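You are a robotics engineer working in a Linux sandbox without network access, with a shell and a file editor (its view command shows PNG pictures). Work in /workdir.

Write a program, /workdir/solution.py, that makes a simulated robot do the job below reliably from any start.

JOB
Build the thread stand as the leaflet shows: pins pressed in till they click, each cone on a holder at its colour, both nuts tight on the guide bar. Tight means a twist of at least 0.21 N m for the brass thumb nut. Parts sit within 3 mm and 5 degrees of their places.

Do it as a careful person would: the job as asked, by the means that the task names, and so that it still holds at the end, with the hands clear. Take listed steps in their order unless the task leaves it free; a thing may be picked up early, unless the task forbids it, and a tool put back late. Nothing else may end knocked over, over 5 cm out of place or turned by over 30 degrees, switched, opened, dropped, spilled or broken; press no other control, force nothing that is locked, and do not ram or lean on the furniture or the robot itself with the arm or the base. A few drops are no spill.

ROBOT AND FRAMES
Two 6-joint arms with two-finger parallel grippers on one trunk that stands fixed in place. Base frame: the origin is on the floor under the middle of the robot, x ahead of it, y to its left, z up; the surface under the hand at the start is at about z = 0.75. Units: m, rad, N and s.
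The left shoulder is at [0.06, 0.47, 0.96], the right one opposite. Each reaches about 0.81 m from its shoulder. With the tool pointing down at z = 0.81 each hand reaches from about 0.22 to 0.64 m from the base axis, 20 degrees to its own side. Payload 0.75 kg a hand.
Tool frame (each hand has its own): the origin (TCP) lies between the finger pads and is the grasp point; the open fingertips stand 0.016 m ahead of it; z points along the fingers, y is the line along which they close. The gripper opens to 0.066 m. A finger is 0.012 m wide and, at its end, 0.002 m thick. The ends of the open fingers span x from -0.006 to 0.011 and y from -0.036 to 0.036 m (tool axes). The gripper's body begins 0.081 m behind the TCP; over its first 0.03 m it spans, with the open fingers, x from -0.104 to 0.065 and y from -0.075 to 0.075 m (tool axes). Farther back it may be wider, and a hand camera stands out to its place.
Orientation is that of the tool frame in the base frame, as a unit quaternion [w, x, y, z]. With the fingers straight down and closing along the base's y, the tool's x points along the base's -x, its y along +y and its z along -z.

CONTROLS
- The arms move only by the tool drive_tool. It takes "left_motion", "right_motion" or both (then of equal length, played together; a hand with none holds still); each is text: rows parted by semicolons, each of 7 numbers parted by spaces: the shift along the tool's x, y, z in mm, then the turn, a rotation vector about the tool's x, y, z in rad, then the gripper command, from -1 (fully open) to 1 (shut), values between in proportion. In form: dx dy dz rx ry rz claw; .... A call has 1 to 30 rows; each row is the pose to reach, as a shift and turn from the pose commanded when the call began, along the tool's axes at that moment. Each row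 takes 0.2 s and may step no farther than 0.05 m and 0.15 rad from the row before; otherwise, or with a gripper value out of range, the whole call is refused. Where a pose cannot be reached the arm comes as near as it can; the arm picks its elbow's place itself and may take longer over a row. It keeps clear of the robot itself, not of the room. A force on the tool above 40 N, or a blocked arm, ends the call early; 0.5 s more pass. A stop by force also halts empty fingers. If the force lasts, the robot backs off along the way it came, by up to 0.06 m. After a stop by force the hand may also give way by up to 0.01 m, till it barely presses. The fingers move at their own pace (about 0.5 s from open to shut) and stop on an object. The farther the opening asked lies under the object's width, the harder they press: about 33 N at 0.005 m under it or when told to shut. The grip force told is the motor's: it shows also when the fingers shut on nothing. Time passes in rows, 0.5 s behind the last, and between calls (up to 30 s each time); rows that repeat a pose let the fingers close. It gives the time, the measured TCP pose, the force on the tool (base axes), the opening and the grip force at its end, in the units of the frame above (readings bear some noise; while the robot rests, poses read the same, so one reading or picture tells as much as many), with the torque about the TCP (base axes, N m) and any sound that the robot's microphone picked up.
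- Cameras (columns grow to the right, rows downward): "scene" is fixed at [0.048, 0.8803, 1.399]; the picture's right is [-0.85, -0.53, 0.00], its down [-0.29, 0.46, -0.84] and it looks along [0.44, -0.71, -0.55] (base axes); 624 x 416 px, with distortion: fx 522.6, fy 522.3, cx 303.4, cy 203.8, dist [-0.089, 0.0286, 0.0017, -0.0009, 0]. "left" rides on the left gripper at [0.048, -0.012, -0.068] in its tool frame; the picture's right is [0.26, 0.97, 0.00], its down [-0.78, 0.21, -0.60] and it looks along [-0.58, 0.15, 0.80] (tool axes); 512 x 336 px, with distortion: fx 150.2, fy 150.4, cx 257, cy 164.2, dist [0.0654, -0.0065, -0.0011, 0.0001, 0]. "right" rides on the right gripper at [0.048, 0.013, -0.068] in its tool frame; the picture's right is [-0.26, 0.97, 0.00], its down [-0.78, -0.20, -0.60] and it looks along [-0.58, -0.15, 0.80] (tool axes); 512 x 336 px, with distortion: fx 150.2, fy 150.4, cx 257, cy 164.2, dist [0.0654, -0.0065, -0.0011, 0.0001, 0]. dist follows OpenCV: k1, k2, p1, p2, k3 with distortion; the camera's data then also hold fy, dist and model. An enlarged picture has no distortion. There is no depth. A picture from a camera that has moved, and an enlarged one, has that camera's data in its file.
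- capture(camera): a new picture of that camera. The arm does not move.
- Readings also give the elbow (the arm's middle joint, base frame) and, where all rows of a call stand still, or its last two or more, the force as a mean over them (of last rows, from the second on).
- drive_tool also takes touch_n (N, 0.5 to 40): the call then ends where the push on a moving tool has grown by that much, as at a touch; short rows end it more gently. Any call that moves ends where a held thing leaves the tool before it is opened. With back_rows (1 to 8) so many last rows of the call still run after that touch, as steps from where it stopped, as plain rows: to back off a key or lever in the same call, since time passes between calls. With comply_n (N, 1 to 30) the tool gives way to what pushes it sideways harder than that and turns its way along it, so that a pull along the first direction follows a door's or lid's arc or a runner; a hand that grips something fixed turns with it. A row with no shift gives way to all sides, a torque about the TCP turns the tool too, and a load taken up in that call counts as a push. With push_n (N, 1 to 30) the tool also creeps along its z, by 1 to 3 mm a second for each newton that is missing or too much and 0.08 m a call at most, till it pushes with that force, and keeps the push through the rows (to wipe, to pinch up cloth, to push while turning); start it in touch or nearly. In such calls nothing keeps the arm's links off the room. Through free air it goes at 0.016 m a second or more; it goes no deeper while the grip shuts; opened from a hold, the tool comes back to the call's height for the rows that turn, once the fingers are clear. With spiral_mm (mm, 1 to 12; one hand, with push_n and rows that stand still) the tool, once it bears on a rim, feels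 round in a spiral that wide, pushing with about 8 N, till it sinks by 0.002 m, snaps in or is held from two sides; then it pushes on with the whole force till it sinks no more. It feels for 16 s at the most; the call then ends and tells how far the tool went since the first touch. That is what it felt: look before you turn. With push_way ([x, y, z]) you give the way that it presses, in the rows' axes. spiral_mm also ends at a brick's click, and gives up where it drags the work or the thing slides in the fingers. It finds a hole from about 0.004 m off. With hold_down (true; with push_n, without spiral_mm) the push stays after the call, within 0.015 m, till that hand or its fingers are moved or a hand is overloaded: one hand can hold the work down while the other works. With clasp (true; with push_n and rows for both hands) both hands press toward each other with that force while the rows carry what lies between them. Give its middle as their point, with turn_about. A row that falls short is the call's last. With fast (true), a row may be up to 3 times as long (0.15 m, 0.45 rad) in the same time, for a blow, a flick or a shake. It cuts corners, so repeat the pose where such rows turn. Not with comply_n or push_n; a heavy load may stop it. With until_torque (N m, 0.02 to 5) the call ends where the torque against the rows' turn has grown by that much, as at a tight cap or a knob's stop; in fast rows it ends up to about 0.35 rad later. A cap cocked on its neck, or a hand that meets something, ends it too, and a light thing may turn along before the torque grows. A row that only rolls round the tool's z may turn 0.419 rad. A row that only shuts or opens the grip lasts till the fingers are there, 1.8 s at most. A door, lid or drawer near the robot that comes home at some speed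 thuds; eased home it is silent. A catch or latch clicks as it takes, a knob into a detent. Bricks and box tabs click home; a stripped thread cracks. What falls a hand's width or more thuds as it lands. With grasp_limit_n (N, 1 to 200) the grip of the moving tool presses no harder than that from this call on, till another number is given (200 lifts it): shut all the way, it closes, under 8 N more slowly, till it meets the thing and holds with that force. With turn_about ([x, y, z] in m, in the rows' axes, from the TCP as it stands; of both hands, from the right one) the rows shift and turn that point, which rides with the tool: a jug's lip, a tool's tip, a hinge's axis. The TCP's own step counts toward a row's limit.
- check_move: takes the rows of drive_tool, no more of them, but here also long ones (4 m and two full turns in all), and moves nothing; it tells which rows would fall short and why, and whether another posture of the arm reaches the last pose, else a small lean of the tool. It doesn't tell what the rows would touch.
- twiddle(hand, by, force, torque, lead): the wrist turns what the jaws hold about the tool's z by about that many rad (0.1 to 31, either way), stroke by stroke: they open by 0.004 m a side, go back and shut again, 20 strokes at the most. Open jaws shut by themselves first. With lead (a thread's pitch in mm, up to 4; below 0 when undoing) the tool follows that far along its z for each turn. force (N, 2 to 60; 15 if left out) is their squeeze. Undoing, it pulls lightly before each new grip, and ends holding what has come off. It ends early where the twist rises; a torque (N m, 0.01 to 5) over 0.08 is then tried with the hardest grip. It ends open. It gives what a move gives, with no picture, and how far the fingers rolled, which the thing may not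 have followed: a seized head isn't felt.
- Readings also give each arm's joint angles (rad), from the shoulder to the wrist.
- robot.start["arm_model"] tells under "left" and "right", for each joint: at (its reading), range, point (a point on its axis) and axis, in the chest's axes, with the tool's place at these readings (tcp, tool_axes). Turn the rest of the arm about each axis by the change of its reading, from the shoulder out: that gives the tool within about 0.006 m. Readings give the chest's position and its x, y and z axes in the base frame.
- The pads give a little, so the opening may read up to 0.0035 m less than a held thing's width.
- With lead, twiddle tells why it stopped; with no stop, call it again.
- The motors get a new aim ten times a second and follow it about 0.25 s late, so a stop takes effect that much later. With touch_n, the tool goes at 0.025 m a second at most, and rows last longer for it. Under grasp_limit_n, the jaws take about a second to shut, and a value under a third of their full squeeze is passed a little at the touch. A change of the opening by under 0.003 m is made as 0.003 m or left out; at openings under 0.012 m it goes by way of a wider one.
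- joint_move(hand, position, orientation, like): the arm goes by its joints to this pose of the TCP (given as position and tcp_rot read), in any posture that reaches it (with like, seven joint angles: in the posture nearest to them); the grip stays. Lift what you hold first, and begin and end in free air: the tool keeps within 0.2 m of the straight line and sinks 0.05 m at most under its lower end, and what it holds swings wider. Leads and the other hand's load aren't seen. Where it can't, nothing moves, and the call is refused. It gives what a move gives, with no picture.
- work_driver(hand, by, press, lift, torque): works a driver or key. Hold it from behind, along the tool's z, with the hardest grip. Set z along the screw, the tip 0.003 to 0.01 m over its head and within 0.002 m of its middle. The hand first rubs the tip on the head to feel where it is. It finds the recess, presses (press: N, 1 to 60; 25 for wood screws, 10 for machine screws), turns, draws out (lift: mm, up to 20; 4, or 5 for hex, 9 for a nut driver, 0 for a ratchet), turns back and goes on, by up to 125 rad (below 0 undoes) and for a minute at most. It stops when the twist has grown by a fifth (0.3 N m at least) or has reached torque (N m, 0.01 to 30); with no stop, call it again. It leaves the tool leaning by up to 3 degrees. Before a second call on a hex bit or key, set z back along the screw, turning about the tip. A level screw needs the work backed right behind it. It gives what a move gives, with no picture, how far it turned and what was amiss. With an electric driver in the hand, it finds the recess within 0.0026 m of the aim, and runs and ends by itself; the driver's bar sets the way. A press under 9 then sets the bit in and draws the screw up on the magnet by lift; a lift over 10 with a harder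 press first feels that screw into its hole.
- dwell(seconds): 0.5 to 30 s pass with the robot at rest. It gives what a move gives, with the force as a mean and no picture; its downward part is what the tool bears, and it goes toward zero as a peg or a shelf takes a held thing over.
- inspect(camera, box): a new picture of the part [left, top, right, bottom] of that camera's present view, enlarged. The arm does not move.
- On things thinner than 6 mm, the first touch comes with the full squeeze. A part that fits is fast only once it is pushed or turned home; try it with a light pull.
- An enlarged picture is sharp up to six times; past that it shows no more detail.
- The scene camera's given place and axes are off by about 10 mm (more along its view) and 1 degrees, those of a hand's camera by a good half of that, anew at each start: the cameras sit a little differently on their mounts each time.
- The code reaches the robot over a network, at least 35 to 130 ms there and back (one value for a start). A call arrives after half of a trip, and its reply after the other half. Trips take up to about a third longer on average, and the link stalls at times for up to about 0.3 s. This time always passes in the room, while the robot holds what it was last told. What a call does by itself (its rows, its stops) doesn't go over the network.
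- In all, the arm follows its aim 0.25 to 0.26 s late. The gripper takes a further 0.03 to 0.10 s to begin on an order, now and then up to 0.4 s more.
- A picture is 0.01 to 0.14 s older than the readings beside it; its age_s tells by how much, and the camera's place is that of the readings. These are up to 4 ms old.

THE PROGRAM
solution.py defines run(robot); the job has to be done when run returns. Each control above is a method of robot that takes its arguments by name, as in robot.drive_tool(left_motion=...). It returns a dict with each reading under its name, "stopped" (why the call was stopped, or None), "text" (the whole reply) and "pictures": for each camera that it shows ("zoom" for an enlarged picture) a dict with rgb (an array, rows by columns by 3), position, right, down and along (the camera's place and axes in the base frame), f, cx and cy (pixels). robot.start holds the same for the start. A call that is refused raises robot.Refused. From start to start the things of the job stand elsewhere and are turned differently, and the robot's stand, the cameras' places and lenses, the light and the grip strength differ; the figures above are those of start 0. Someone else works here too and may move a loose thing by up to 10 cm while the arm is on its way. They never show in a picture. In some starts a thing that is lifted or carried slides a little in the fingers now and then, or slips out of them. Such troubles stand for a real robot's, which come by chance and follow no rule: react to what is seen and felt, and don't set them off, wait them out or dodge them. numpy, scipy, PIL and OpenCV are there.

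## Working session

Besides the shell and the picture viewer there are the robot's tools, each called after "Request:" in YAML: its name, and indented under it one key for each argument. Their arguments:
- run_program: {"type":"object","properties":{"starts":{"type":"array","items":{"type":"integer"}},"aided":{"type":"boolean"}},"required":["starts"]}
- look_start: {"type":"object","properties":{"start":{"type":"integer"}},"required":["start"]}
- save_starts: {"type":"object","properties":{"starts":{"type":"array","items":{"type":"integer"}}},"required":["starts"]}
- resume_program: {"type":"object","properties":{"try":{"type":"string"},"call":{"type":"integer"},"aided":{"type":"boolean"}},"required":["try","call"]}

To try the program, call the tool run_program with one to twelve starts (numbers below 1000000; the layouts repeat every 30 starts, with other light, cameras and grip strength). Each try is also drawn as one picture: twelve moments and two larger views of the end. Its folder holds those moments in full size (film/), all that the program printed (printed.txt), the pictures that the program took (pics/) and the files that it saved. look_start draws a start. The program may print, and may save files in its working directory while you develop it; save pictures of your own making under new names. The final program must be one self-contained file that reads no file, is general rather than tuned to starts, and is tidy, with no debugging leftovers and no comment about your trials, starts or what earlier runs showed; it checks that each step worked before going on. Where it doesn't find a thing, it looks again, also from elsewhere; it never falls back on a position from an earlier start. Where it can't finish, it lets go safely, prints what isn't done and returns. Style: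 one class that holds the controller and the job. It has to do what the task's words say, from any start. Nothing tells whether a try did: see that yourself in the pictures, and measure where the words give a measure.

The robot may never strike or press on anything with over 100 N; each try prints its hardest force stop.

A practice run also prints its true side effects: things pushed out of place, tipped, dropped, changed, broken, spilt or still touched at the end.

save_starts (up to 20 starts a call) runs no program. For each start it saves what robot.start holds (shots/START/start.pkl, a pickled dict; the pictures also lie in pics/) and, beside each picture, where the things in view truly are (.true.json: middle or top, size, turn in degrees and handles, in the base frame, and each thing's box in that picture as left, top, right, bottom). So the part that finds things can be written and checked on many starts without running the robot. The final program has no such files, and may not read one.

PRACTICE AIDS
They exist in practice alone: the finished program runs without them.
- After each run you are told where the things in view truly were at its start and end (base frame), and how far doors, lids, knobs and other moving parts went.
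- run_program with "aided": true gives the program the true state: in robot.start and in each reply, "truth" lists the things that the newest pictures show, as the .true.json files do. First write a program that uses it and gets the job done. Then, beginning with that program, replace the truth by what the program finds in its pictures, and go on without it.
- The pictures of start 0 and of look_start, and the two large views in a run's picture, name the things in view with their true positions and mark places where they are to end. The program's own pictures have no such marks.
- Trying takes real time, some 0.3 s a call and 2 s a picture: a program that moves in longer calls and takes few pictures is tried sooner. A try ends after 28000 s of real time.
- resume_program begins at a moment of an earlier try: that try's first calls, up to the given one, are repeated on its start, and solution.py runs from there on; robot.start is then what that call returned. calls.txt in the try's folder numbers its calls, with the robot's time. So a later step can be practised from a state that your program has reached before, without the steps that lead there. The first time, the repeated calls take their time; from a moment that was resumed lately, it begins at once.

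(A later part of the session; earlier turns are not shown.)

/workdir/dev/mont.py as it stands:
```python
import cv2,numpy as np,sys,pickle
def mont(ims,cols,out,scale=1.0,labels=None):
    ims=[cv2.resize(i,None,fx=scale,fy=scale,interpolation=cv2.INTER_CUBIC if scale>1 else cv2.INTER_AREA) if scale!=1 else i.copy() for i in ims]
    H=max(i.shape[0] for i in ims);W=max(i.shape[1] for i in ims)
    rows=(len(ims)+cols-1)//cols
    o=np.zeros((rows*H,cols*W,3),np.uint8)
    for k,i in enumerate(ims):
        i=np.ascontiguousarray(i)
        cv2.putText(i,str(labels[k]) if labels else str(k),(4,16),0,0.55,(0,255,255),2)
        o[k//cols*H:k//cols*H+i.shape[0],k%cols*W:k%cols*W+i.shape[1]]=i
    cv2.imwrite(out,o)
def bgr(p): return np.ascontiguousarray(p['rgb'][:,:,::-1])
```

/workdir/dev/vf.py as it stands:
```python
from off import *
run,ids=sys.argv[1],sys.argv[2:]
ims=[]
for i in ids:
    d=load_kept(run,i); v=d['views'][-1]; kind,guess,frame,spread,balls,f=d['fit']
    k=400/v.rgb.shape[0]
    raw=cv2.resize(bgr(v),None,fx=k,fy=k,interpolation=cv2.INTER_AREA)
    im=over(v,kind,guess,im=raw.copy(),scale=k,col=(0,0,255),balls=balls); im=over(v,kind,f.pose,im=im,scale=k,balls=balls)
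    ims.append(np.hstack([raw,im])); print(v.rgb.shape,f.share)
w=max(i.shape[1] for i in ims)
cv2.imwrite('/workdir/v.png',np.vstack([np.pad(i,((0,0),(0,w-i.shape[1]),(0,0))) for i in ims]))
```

```bash
cd /workdir && grep -n 'def settled' -A22 src/a*.py | cut -d- -f3-; grep -n 'def rod_poses' -A10 src/a*.py | cut -d- -f3-; awk '/ c720 /{p=1} / c764 /{p=0} p' runs/073_start345/log.txt | grep -v 'base n' | cut -c1-135 | sed -n '8,70p'
```

```text
src/a4_maps.py:147:def settled(kind, place):
    """A fitted pose without the turns that the part's shape or its rest on a level leaves no room for."""
    if tilt_of(place) < 0.05:
        return flat_pose(*place[:2, 3], heading(place) if KINDS[kind].spins < 24 else 0, place[2, 3])
    if kind in ("pin", "mast") and abs(place[2, 2]) * RODS[kind][0] < 0.006:
        middle = np.maximum(middle_of(kind, place), (-1, -1, TABLE + RODS[kind][2]))
        level = pose(rotation(np.cross(place[:3, 2], place[:3, 2] * [1, 1, 0])) @ place[:3, :3])
        place = shifted(level, middle - middle_of(kind, level))
    return place if KINDS[kind].spins < 24 else pose(along_axis(place[:3, 2]), place[:3, 3])


def edge_misses(view, pixels, along):
    """How many pixels it is from each pixel to an edge that runs in the direction along."""
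    maps, (column, row) = edge_distances(view), np.moveaxis((pixels + 0.5).astype(int), -1, 0)
    way = np.round(np.arctan2(along[..., 0], -along[..., 1]) * 8 / np.pi).astype(int) % 8
    return maps[way, row.clip(0, maps.shape[1] - 1), column.clip(0, maps.shape[2] - 1)]


def rod_scores(views, kind, middles, axes):
    """How clearly the views show two straight edges that end together, for each middle and axis of a rod."""
    length, half_width, _ = RODS[kind]
    steps = length * np.r_[np.linspace(-0.35, 0.35, 6), -0.7, -0.58, 0.58, 0.7]
    spine = middles[:, None] + axes[:, None] * steps[:, None]
src/a4_maps.py:213:def rod_poses(kind, middle, axis):
    """The poses that a long part may have about a middle and an axis."""
    if kind == "bar":
        turns = [(0, -np.pi / 2, 0)]
    elif axis[2] < 0.9:
        turns = [(0, 0, 0), (0, np.pi, 0)]
    else:
        turns = [UP * spin for spin in ((0, 0.52, 1.05) if kind == "mast" else (0,))]
    foot = pose(place=-UP * SHAPES[kind].height / 2)
    return [pose(along_axis(axis), middle) @ pose(rotation(turn)) @ foot for turn in turns]
950 c724 !! Setback the left arm does not reach [0.366 0.046 0.859]
951 c725     grip [373.3 46.2 897.1] F [-6 7 -1] gap 0.0562
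954 c726     move err [-0.4 -0.6 2.8] [-0.4 -0.0 -0.3] F [1 -2 -4] gap 0.0562
954 c726 ADVANCE mast 1
954 c726  LEG mast [366.6 -45.5 746.6] ax [-4.8 56.9] yaw -97 cost 33.2 left grasp 95 [-85 -5 1] to None [542.8 262.8 757.0] ax [-40.5 
963 c728     travel left [0.358 0.042 0.896] [-85 -5 1] err [0.5 2.5 -2.8] [0.5 -0.1 -0.2] F [-2 3 1] gap 0.0359
963 c730       #272 mast [371.8 -42.5 745.7] ax [-5.7 56.8] yaw -106 sh 0.81 mv [5.2 3.0 -0.9]
963 c730       #273 mast [369.0 -41.9 757.9] ax [-5.3 57.0] yaw 16 sh 0.86 mv [2.4 3.6 11.3]
963 c730       #274 mast [352.1 144.1 745.8] ax [5.1 -56.9] yaw 32 sh 0.86 mv [2.9 -15.0 -17.1]
965 c731     move err [-1.2 1.1 -0.2] [-0.0 -0.0 -0.2] F [0 -2 2] gap 0.0359
965 c732       #275 mast [372.5 -42.9 745.8] ax [-6.0 56.8] yaw -111 sh 0.65 mv [0.7 -0.4 0.1]
965 c732       #276 mast [369.2 -42.9 760.9] ax [-5.0 56.9] yaw 36 sh 0.91 mv [-2.6 -0.4 15.2]
965 c732       #277 mast [351.4 161.5 746.2] ax [5.0 -56.9] yaw 36 sh 0.88 mv [0.2 -0.2 -16.4]
967 c733     move err [0.5 1.0 0.4] [0.0 0.0 0.1] F [1 1 6] gap 0.0359
968 c734     move err [0.8 -0.6 0.6] [-0.2 0.1 -0.2] F [-2 3 1] gap 0.0359
969 c735     move err [0.6 -1.1 0.1] [-0.2 -0.0 -0.2] F [6 -8 -3] gap 0.0359
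970 c736     grip [362.5 51.8 770.4] F [6 -6 -1] gap 0.0133
972 c737     move err [-1.2 1.1 -0.9] [0.1 0.1 0.2] F [1 -1 -5] gap 0.0133
972 c738       #278 mast [369.6 -41.0 816.1] ax [-5.3 57.0] yaw 29 sh 0.87 mv [1.0 0.4 0.4]
982 c740     travel left [0.477 0.196 0.800] [45 1 0] err [-1.4 1.9 -1.7] [0.4 0.2 0.5] F [-0 -1 2] gap 0.0133
982 c741       #279 mast [540.2 266.1 785.0] ax [-40.3 -40.7] yaw -92 sh 0.91 mv [-0.6 0.7 -0.5]
983 c742     move err [2.2 -1.7 2.7] [-0.2 -0.3 0.3] F [-0 1 2] gap 0.0133
984 c743     move err [-0.4 0.1 -0.7] [-0.0 0.1 -0.1] F [-3 1 3] gap 0.0133
986 c744     grip [480.2 192.8 770.9] F [-1 0 2] gap 0.0363
987 c745     move err [0.3 -0.6 0.9] [-0.2 0.2 -0.3] F [1 0 -4] gap 0.0363
987 c746       #280 mast [545.2 263.0 756.7] ax [-40.2 -40.8] yaw -40 sh 0.65 mv [0.7 1.6 -0.3]
987 c746       #281 mast [545.1 261.1 758.1] ax [-40.1 -40.9] yaw 143 sh 0.78 mv [0.7 -0.3 1.1]
987 c746       #282 mast [403.6 121.4 733.0] ax [39.6 39.2] yaw -119 sh 0.80 mv [4.8 5.6 -24.0]
987 c746 ADVANCE mast 1
987 c746  LEG mast [403.6 121.4 733.0] ax [39.6 39.2] yaw -119 cost 18.3 left grasp 101 [47 -20 4] to None [450.0 -70.0 750.0] ax [-0.0
990 c747     travel left [0.496 0.206 0.896] [47 -20 4] err [-0.9 0.0 0.6] [-0.1 -0.2 -0.2] F [-8 4 -1] gap 0.0363
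990 c749       #283 mast [407.9 124.9 732.7] ax [39.6 39.2] yaw -119 sh 0.82 mv [4.3 3.5 -0.2]
990 c749       #284 mast [408.7 125.1 734.8] ax [39.7 39.4] yaw -126 sh 0.72 mv [5.1 3.8 1.8]
990 c749       #285 mast [541.6 257.6 772.1] ax [-40.0 -40.2] yaw -124 sh 0.75 mv [-4.2 -4.8 -9.3]
992 c750     move err [-0.7 -0.4 0.8] [-0.2 0.2 0.3] F [1 1 2] gap 0.0363
992 c751       #286 mast [405.1 124.3 733.7] ax [39.9 38.9] yaw -115 sh 0.79 mv [-2.8 -0.6 0.9]
992 c751       #287 mast [407.1 125.5 738.7] ax [40.1 39.5] yaw -105 sh 0.80 mv [-0.8 0.6 5.9]
992 c751       #288 mast [548.6 265.4 753.0] ax [-39.8 -41.2] yaw 126 sh 0.74 mv [-1.4 -0.4 -28.4]
994 c752     move err [-0.5 -0.6 -0.3] [0.2 0.1 0.3] F [1 -0 2] gap 0.0363
995 c753     grip [474.0 190.2 769.8] F [2 -0 5] gap 0.0133
997 c754     move err [-0.5 0.7 -1.6] [0.2 -0.1 -0.3] F [1 -0 -6] gap 0.0133
997 c755       #289 mast [400.0 128.2 790.0] ax [41.1 38.0] yaw 67 sh 0.55 mv [-4.1 2.8 3.2]
997 c755       #290 mast [399.7 121.6 808.9] ax [40.8 40.2] yaw 123 sh 0.70 mv [-4.5 -3.7 22.1]
1008 c757     travel left [0.448 -0.057 0.881] [-89 69 -1] err [0.9 1.5 -1.9] [0.2 0.1 0.3] F [1 -1 2] gap 0.0133
1008 c758       #291 mast [449.5 -66.3 777.9] ax [0.4 -0.8] yaw -90 sh 0.95 mv [-1.4 1.8 -0.1]
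1010 c759     move err [1.5 -1.2 7.3] [-0.8 -0.1 0.0] F [-5 7 6] gap 0.0133
1011 c760     move err [0.2 -0.8 0.3] [-0.3 -0.0 0.1] F [-2 2 1] gap 0.0133
1012 c761     grip [449.2 -60.4 857.3] F [-4 4 2] gap 0.0363
1014 c762    reply drive_tool ['heard: thud']
1014 c762     move err [-1.7 0.5 -1.1] [0.0 0.1 -0.4] F [6 -4 -3] gap 0.0363
1014 c763       #292 mast [455.9 -73.5 750.0] ax [-0.3 -0.0] yaw -90 sh 0.21 mv [4.0 0.6 0.0]
1014 c763   LOSE mast grey None [451.9 -74.1 750.0] ax [0.0 0.0] yaw -90
1014 c763 !! Setback a mast is not where it was
```

```bash
cd /workdir && grep -n 'def end_contrast' -A16 src/a*.py | cut -d- -f3-; grep -n '^RODS' src/a*.py; cat dev/off.py | head -40; cd dev; python vf.py ../runs/073_start345 281 282 290
```

```text
src/a4_maps.py:184:def end_contrast(views, kind, place):
    """How much the colour changes past the less distinct end of a long part."""
    steps, contrasts = RODS[kind][0] / 2 + np.r_[np.linspace(-0.026, -0.003, 5), np.linspace(0.005, 0.014, 4)], []
    for way in (-1, 1):
        points = middle_of(kind, place) + way * steps[:, None] * place[:3, 0 if kind == "bar" else 2]
        colours = [sample(cv2.GaussianBlur(view.rgb, (0, 0), 2), project(view, points)) / view.white.mean()
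                   for view in views if unhidden(view, points, ()).all()]
        changes = [np.linalg.norm(np.median(row[:5], 0) - np.median(row[5:], 0)) for row in colours]
        contrasts.append(np.median(changes or 0))
    return min(contrasts)


def search_rod(views, kind, zone, levels):
    """Middles and axes at which a long part may stand or lie within a zone of the GRID, the best first."""
    (length, _, half_thickness), spots, rows = RODS[kind], GRID[zone], np.arange(zone.sum())
    middles, axes = [np.c_[spots, levels[zone] + length / 2]], [np.tile(UP, (len(spots), 1))]
    reach = np.linspace(0.05, 0.45, 5) * length
src/a4_maps.py:28:RODS = {"pin": (0.08, 0.006, 0.006), "mast": (0.206, 0.0083, 0.007), "bar": (0.3, 0.012, 0.004)}
import sys,pickle,glob,os
sys.path.insert(0,'/workdir/dev')
src=''.join(open(f).read() for f in sorted(glob.glob('/workdir/src/*.py')) if not os.path.basename(f).startswith('z'))
exec(compile(src,'/workdir/dev/_all.py','exec')); open('/workdir/dev/_all.py','w').write(src)
from mont import mont
class Fake:
    def __init__(s,n): s.start=pickle.load(open(f'/workdir/shots/{n}/start.pkl','rb'))
def builder(n): return ThreadStandBuilder(Fake(n))
def bgr(v): return np.ascontiguousarray(v.rgb.astype(np.uint8)[:,:,::-1])
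def draw(v,uv,ok=None,scale=2,im=None,col=None):
    if im is None: im=cv2.resize(bgr(v),None,fx=scale,fy=scale,interpolation=cv2.INTER_CUBIC)
    for i,q in enumerate(np.reshape(uv,(-1,2))):
        if abs(q).max()<3000: cv2.circle(im,tuple(int(x) for x in ((q+.5)*scale-.5)*16),int(16*1.2),col or ((0,255,0) if ok is None or ok[i] else (0,0,255)),-1,cv2.LINE_AA,4)
    return im
np.set_printoptions(suppress=True,linewidth=170)
def over(v,kind,P,im=None,scale=1,col=(0,255,0),balls=()):
    if im is None: im=cv2.resize(bgr(v),None,fx=scale,fy=scale,interpolation=cv2.INTER_CUBIC)
    e,w=usable_edges(v,SHAPES[kind] if isinstance(kind,str) else kind,P,balls)
    for q in project(v,e[:,:3]): cv2.circle(im,tuple(int(x) for x in ((q+.5)*scale-.5)*16),10,col,-1,cv2.LINE_AA,4)
    return im
def rep(f):
    return f'{np.round(f.pose[:3,3]*1000,1)} ax {np.round(np.degrees(f.pose[:2,2]),1)} yaw {np.degrees(heading(f.pose)):.1f} share {f.share:.2f} n {f.count:.0f} strain {f.strain:.1f} doubt {np.round(f.doubt[:3]*1000,2)} {np.round(np.degrees(f.doubt[3:]),2)}'
def load_survey(run):
    n=int(run.split('start')[-1]); s=builder(n%30); d=pickle.load(open(run+'/survey.pkl','rb'))
    s.arms=d['arms']; s.stations=d['stations']; s.sightings=d['sightings']; s.base=s.stations[-1]
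    for v in d['views']: v.rgb=v.rgb.astype(np.float32)
    return s,d['views']
def mosaic(views,z=TABLE):
    P=level_grid(z).reshape(-1,3); A=[]
    for v in views:
        ok=unhidden(v,P,()); c=np.full((len(P),3),np.nan); u=project(v,P[ok])
        c[ok]=np.stack([ndimage.map_coordinates(v.rgb[...,k],u[:,::-1].T,order=1) for k in range(3)],1)*205/v.white; A.append(c)
    import warnings; warnings.simplefilter('ignore')
    return np.ascontiguousarray(np.nan_to_num(np.nanmedian(A,0)).clip(0,255).reshape(*GRID.shape[:2],3).astype(np.uint8)[::-1,::-1,::-1])
def gpx(p,k=1): return (int((GRID.shape[1]-1-(p[1]-GRID[0,0,1])/CELL+.5)*k),int((GRID.shape[0]-1-(p[0]-GRID[0,0,0])/CELL+.5)*k))
def load_kept(run,i):
    d=pickle.load(open(f'{run}/k/{i}.pkl','rb'))
    for v in d['views']: v.rgb=cv2.imdecode(v.jpg,1).astype(np.float32)
    return d
def load_cp(run,c):
(333, 512, 3) 0.7784913235403662
(333, 512, 3) 0.8028333287406366
(333, 512, 3) 0.6999999999883334
```

View /workdir/v.png

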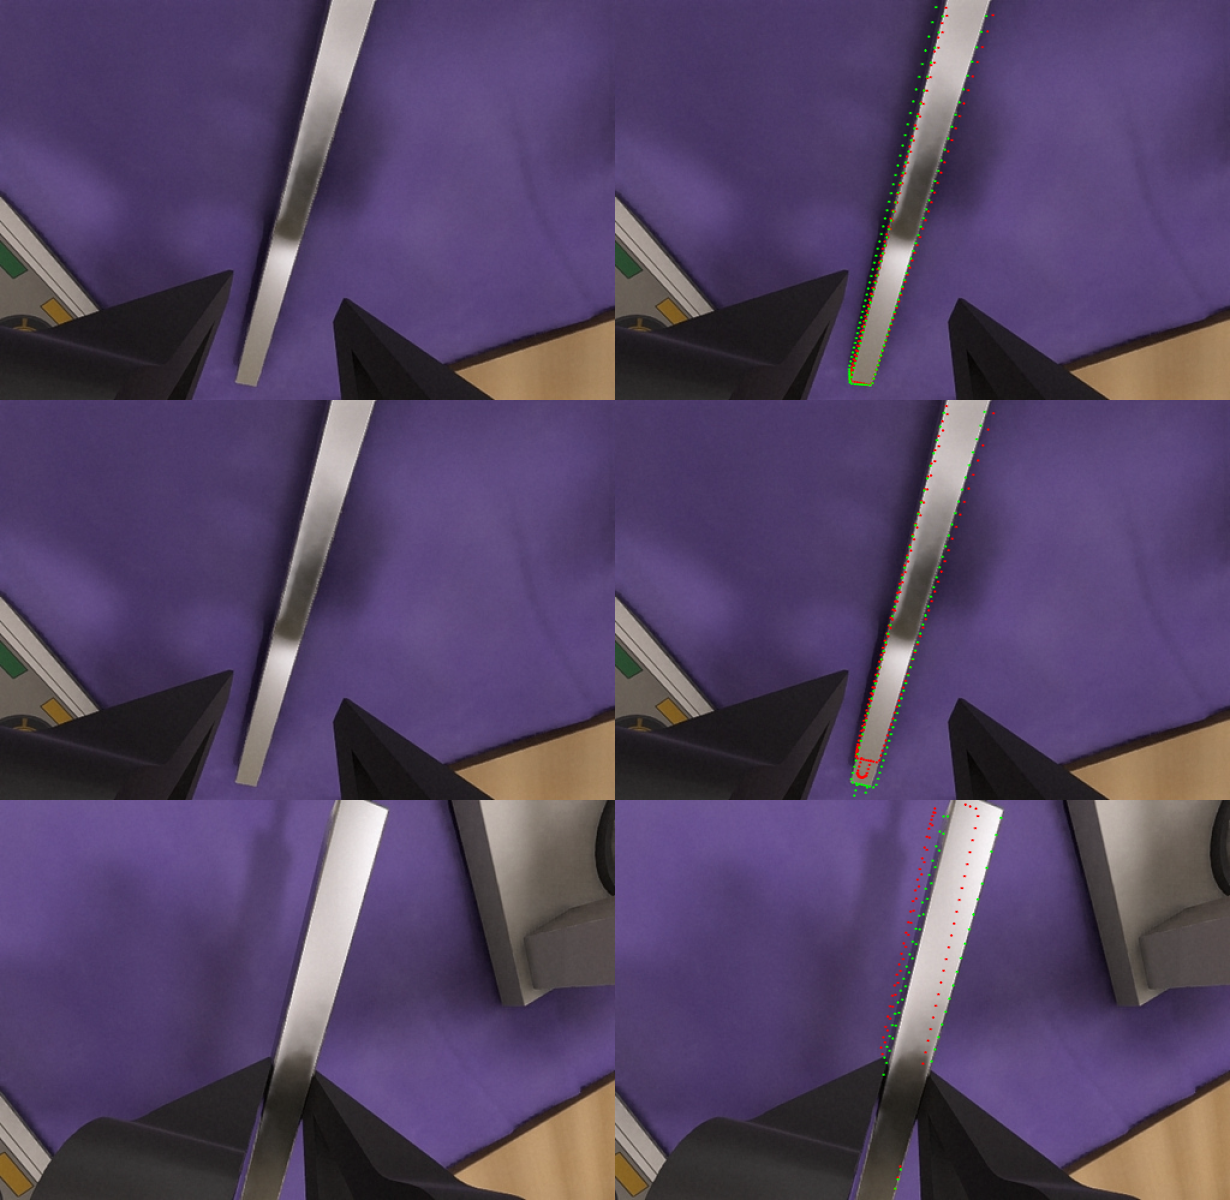

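```bash
cd /workdir && sed -n '/^def fit_shape/,$p' src/a2_shapes.py; sed -n 40,78p src/a2_shapes.py
```

```text
def fit_shape(views, shape, guess, frame, spread, balls=()):
    """The pose of a shape near guess that best explains the edges in the views.

    spread tells how far it may lie off, along and about the axes of frame. The result holds the
    pose and the share of the shape's edges that were found there.
    """
    random, spread = np.random.default_rng(0), np.array(spread, float)

    def placed(x):
        return frame @ from_twist(x * spread) @ inverse(frame) @ guess

    def linearised(x):
        rows = []
        for view in views:
            edge_distances(view)
            edge, weight = usable_edges(view, shape, placed(x), balls)
            pixels, normals = edge_pixels(view, edge)
            local = apply(inverse(placed(x)), edge[:, :3])
            slopes = [(project(view, apply(placed(x + d), local)) - pixels) / 0.01 for d in 0.01 * np.eye(6)]
            if len(edge):
                rows.append((view, pixels, normals, np.stack(slopes, -1), weight))
        return rows

    def refined(x, reaches):
        share = 0.0
        for reach in reaches:
            rows = []
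            for view, pixels, normals, slopes, weight in linearised(x):
                found, strength = find_steps(view.rgb, pixels, normals, reach)
                rows.append((((found - pixels) * normals).sum(1), (slopes * normals[:, :, None]).sum(1), weight,
                             strength > 2.5 * view.noise))
            if not rows:
                break
            (miss, slope, weight, strong), step = map(np.concatenate, zip(*rows)), np.zeros(6)
            for _ in range(5):
                width = 0.35 * reach if reach < 4 else reach
                trust = weight * strong / (1 + ((miss - slope @ step) / width) ** 2) ** 2
                step = np.linalg.solve(slope.T @ (slope * trust[:, None]) + np.eye(6), slope.T @ (trust * miss) - x)
            x = x + step
            share = (weight * strong * (np.abs(miss - slope @ step) < 1.2)).sum() / (weight.sum() + 1e-9)
        return SimpleNamespace(pose=placed(x), share=share)

    x, cloud = np.zeros(6), random.normal(size=(2400, 6)) * 1.2
    for shrink in 0.6 ** np.arange(7):
        cost, total = np.zeros(len(cloud)), 1e-9
        for view, pixels, normals, slopes, weight in linearised(x):
            maps = edge_distances(view)
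            way = np.round(np.arctan2(normals[:, 1], normals[:, 0]) * 8 / np.pi).astype(int) % 8
            alike = np.abs(normals @ normals.T) > 0.85
            weight = weight / (alike @ weight + 1) ** 0.6
            pick = np.argsort(random.random(len(weight)) / (weight + 1e-9))[:130]
            weight, way = weight * weight.sum() / (weight[pick].sum() + 1e-9), way[pick]
            moved = (pixels[pick, :, None] + slopes[pick] @ (cloud - x).T + 0.5).astype(int)
            distance = maps[way[:, None], np.clip(moved[:, 1], 0, maps.shape[1] - 1),
                            np.clip(moved[:, 0], 0, maps.shape[2] - 1)]
            limit = np.clip(0.5 * shrink * np.sqrt((slopes ** 2).sum(2).mean()), 2.5, 14)
            cost += weight[pick] @ np.minimum(distance / limit, 1)
            total += weight[pick].sum()
        best = cloud[np.argsort(cost / total + 0.004 * (cloud ** 2).sum(1))[:40]]
        x = best[0]
        cloud = np.vstack([best, best[random.integers(0, 40, 900)] + 0.3 * shrink * random.normal(size=(900, 6))
                           + 0.3 * (best[random.integers(0, 40, 900)] - best[random.integers(0, 40, 900)])])

    near = refined(x, (3, 2, 2))
    wide = refined(x, (12, 8, 5, 3, 2, 2)) if near.share < 0.85 else near
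    return wide if wide.share > near.share + 0.04 else near
        v = np.abs(y) / np.maximum(np.interp(level, shape.z, shape.half_y, 0, 0) - skin, 1e-9)
        deep &= np.where(np.interp(level, shape.z, shape.square) > 0.5, np.maximum(u, v), np.hypot(u, v)) < 1
    return deep


def visible_edges(shape, place, eye):
    """The outlines and sharp edges of a shape at a place as seen from eye, and the length of each."""
    edges = shape.edges
    sight = unit(apply(inverse(place), eye) - edges[:, :3])
    one, other = (sight * edges[:, 6:9]).sum(1) > 0, (sight * edges[:, 9:12]).sum(1) > 0
    sharp = (edges[:, 6:9] * edges[:, 9:12]).sum(1) < 0.78
    painted = np.linalg.norm(edges[:, 9:12], axis=1) < 0.5
    keep = np.where(painted, one, (one != other) | (sharp & one))
    edges, sight = edges[keep], sight[keep]
    steps = np.geomspace(0.0006, 0.12, 30)
    clear = ~inside(shape, edges[:, None, :3] + sight[:, None] * steps[:, None], 0.0002).any(1)
    return moved_edge(place, edges[clear, :6]), edges[clear, 12]


HOLDER = [(0, 30), (4, 30), (4, 19.8), (39.5, 16.6), (43, 14)]
SHAPES = {
    "pin": make_shape([(0, 2.3), (1.2, 3.5), (10, 3.5), (10, 6), (75.7, 6), (80, 4)], spacing=0.002),
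    "holder": make_shape(HOLDER, [(0, 43, 6.45, 1), (0, 0, 6.45, -1)]),
    "cone": make_shape([(0, 26.7), (9, 24.2), (11.3, 27.3), (21, 27.2), (95.8, 18.5), (95.8, 14.9), (106, 13.8)],
                       [(0, 106, 11.3, 1), (0, 0, 24, -1)]),
    "mast": make_shape([(0, 7, 1), (185.8, 7, 1), (185.8, 3), (204.5, 3), (206, 2.15)]),
    "bar": make_shape([(0, 12, 1, 150), (8, 12, 1, 150)],
                      [(x, 8, 4, 1) for x in (-135, 135)] + [(x, 8, 7, 1) for x in (-99, -33, 33, 99)], 0.008),
    "stud": make_shape([(-12, 3), (-1.5, 3), (0, 2.15)], spacing=0.001),
    "nut": make_shape([(0, 8), (5.2, 8), (7.6, 13.7), (16.4, 13.7), (17.5, 12.7)],
                      [(0, 17.5, 3.3, 1), (0, 0, 3.3, -1)], 0.002),
}

# The rubber holder squashes between the fingers, which close along its y.
HELD_SHAPES = {**SHAPES, "holder": make_shape([(1.016 * z - 0.35, 0.971 * r, 0, 1.013 * r) for z, r in HOLDER],
                                              [(0, 43.35, 6.4, 1)])}


# -------------------------------------------------------------------- fitting shapes to pictures
```

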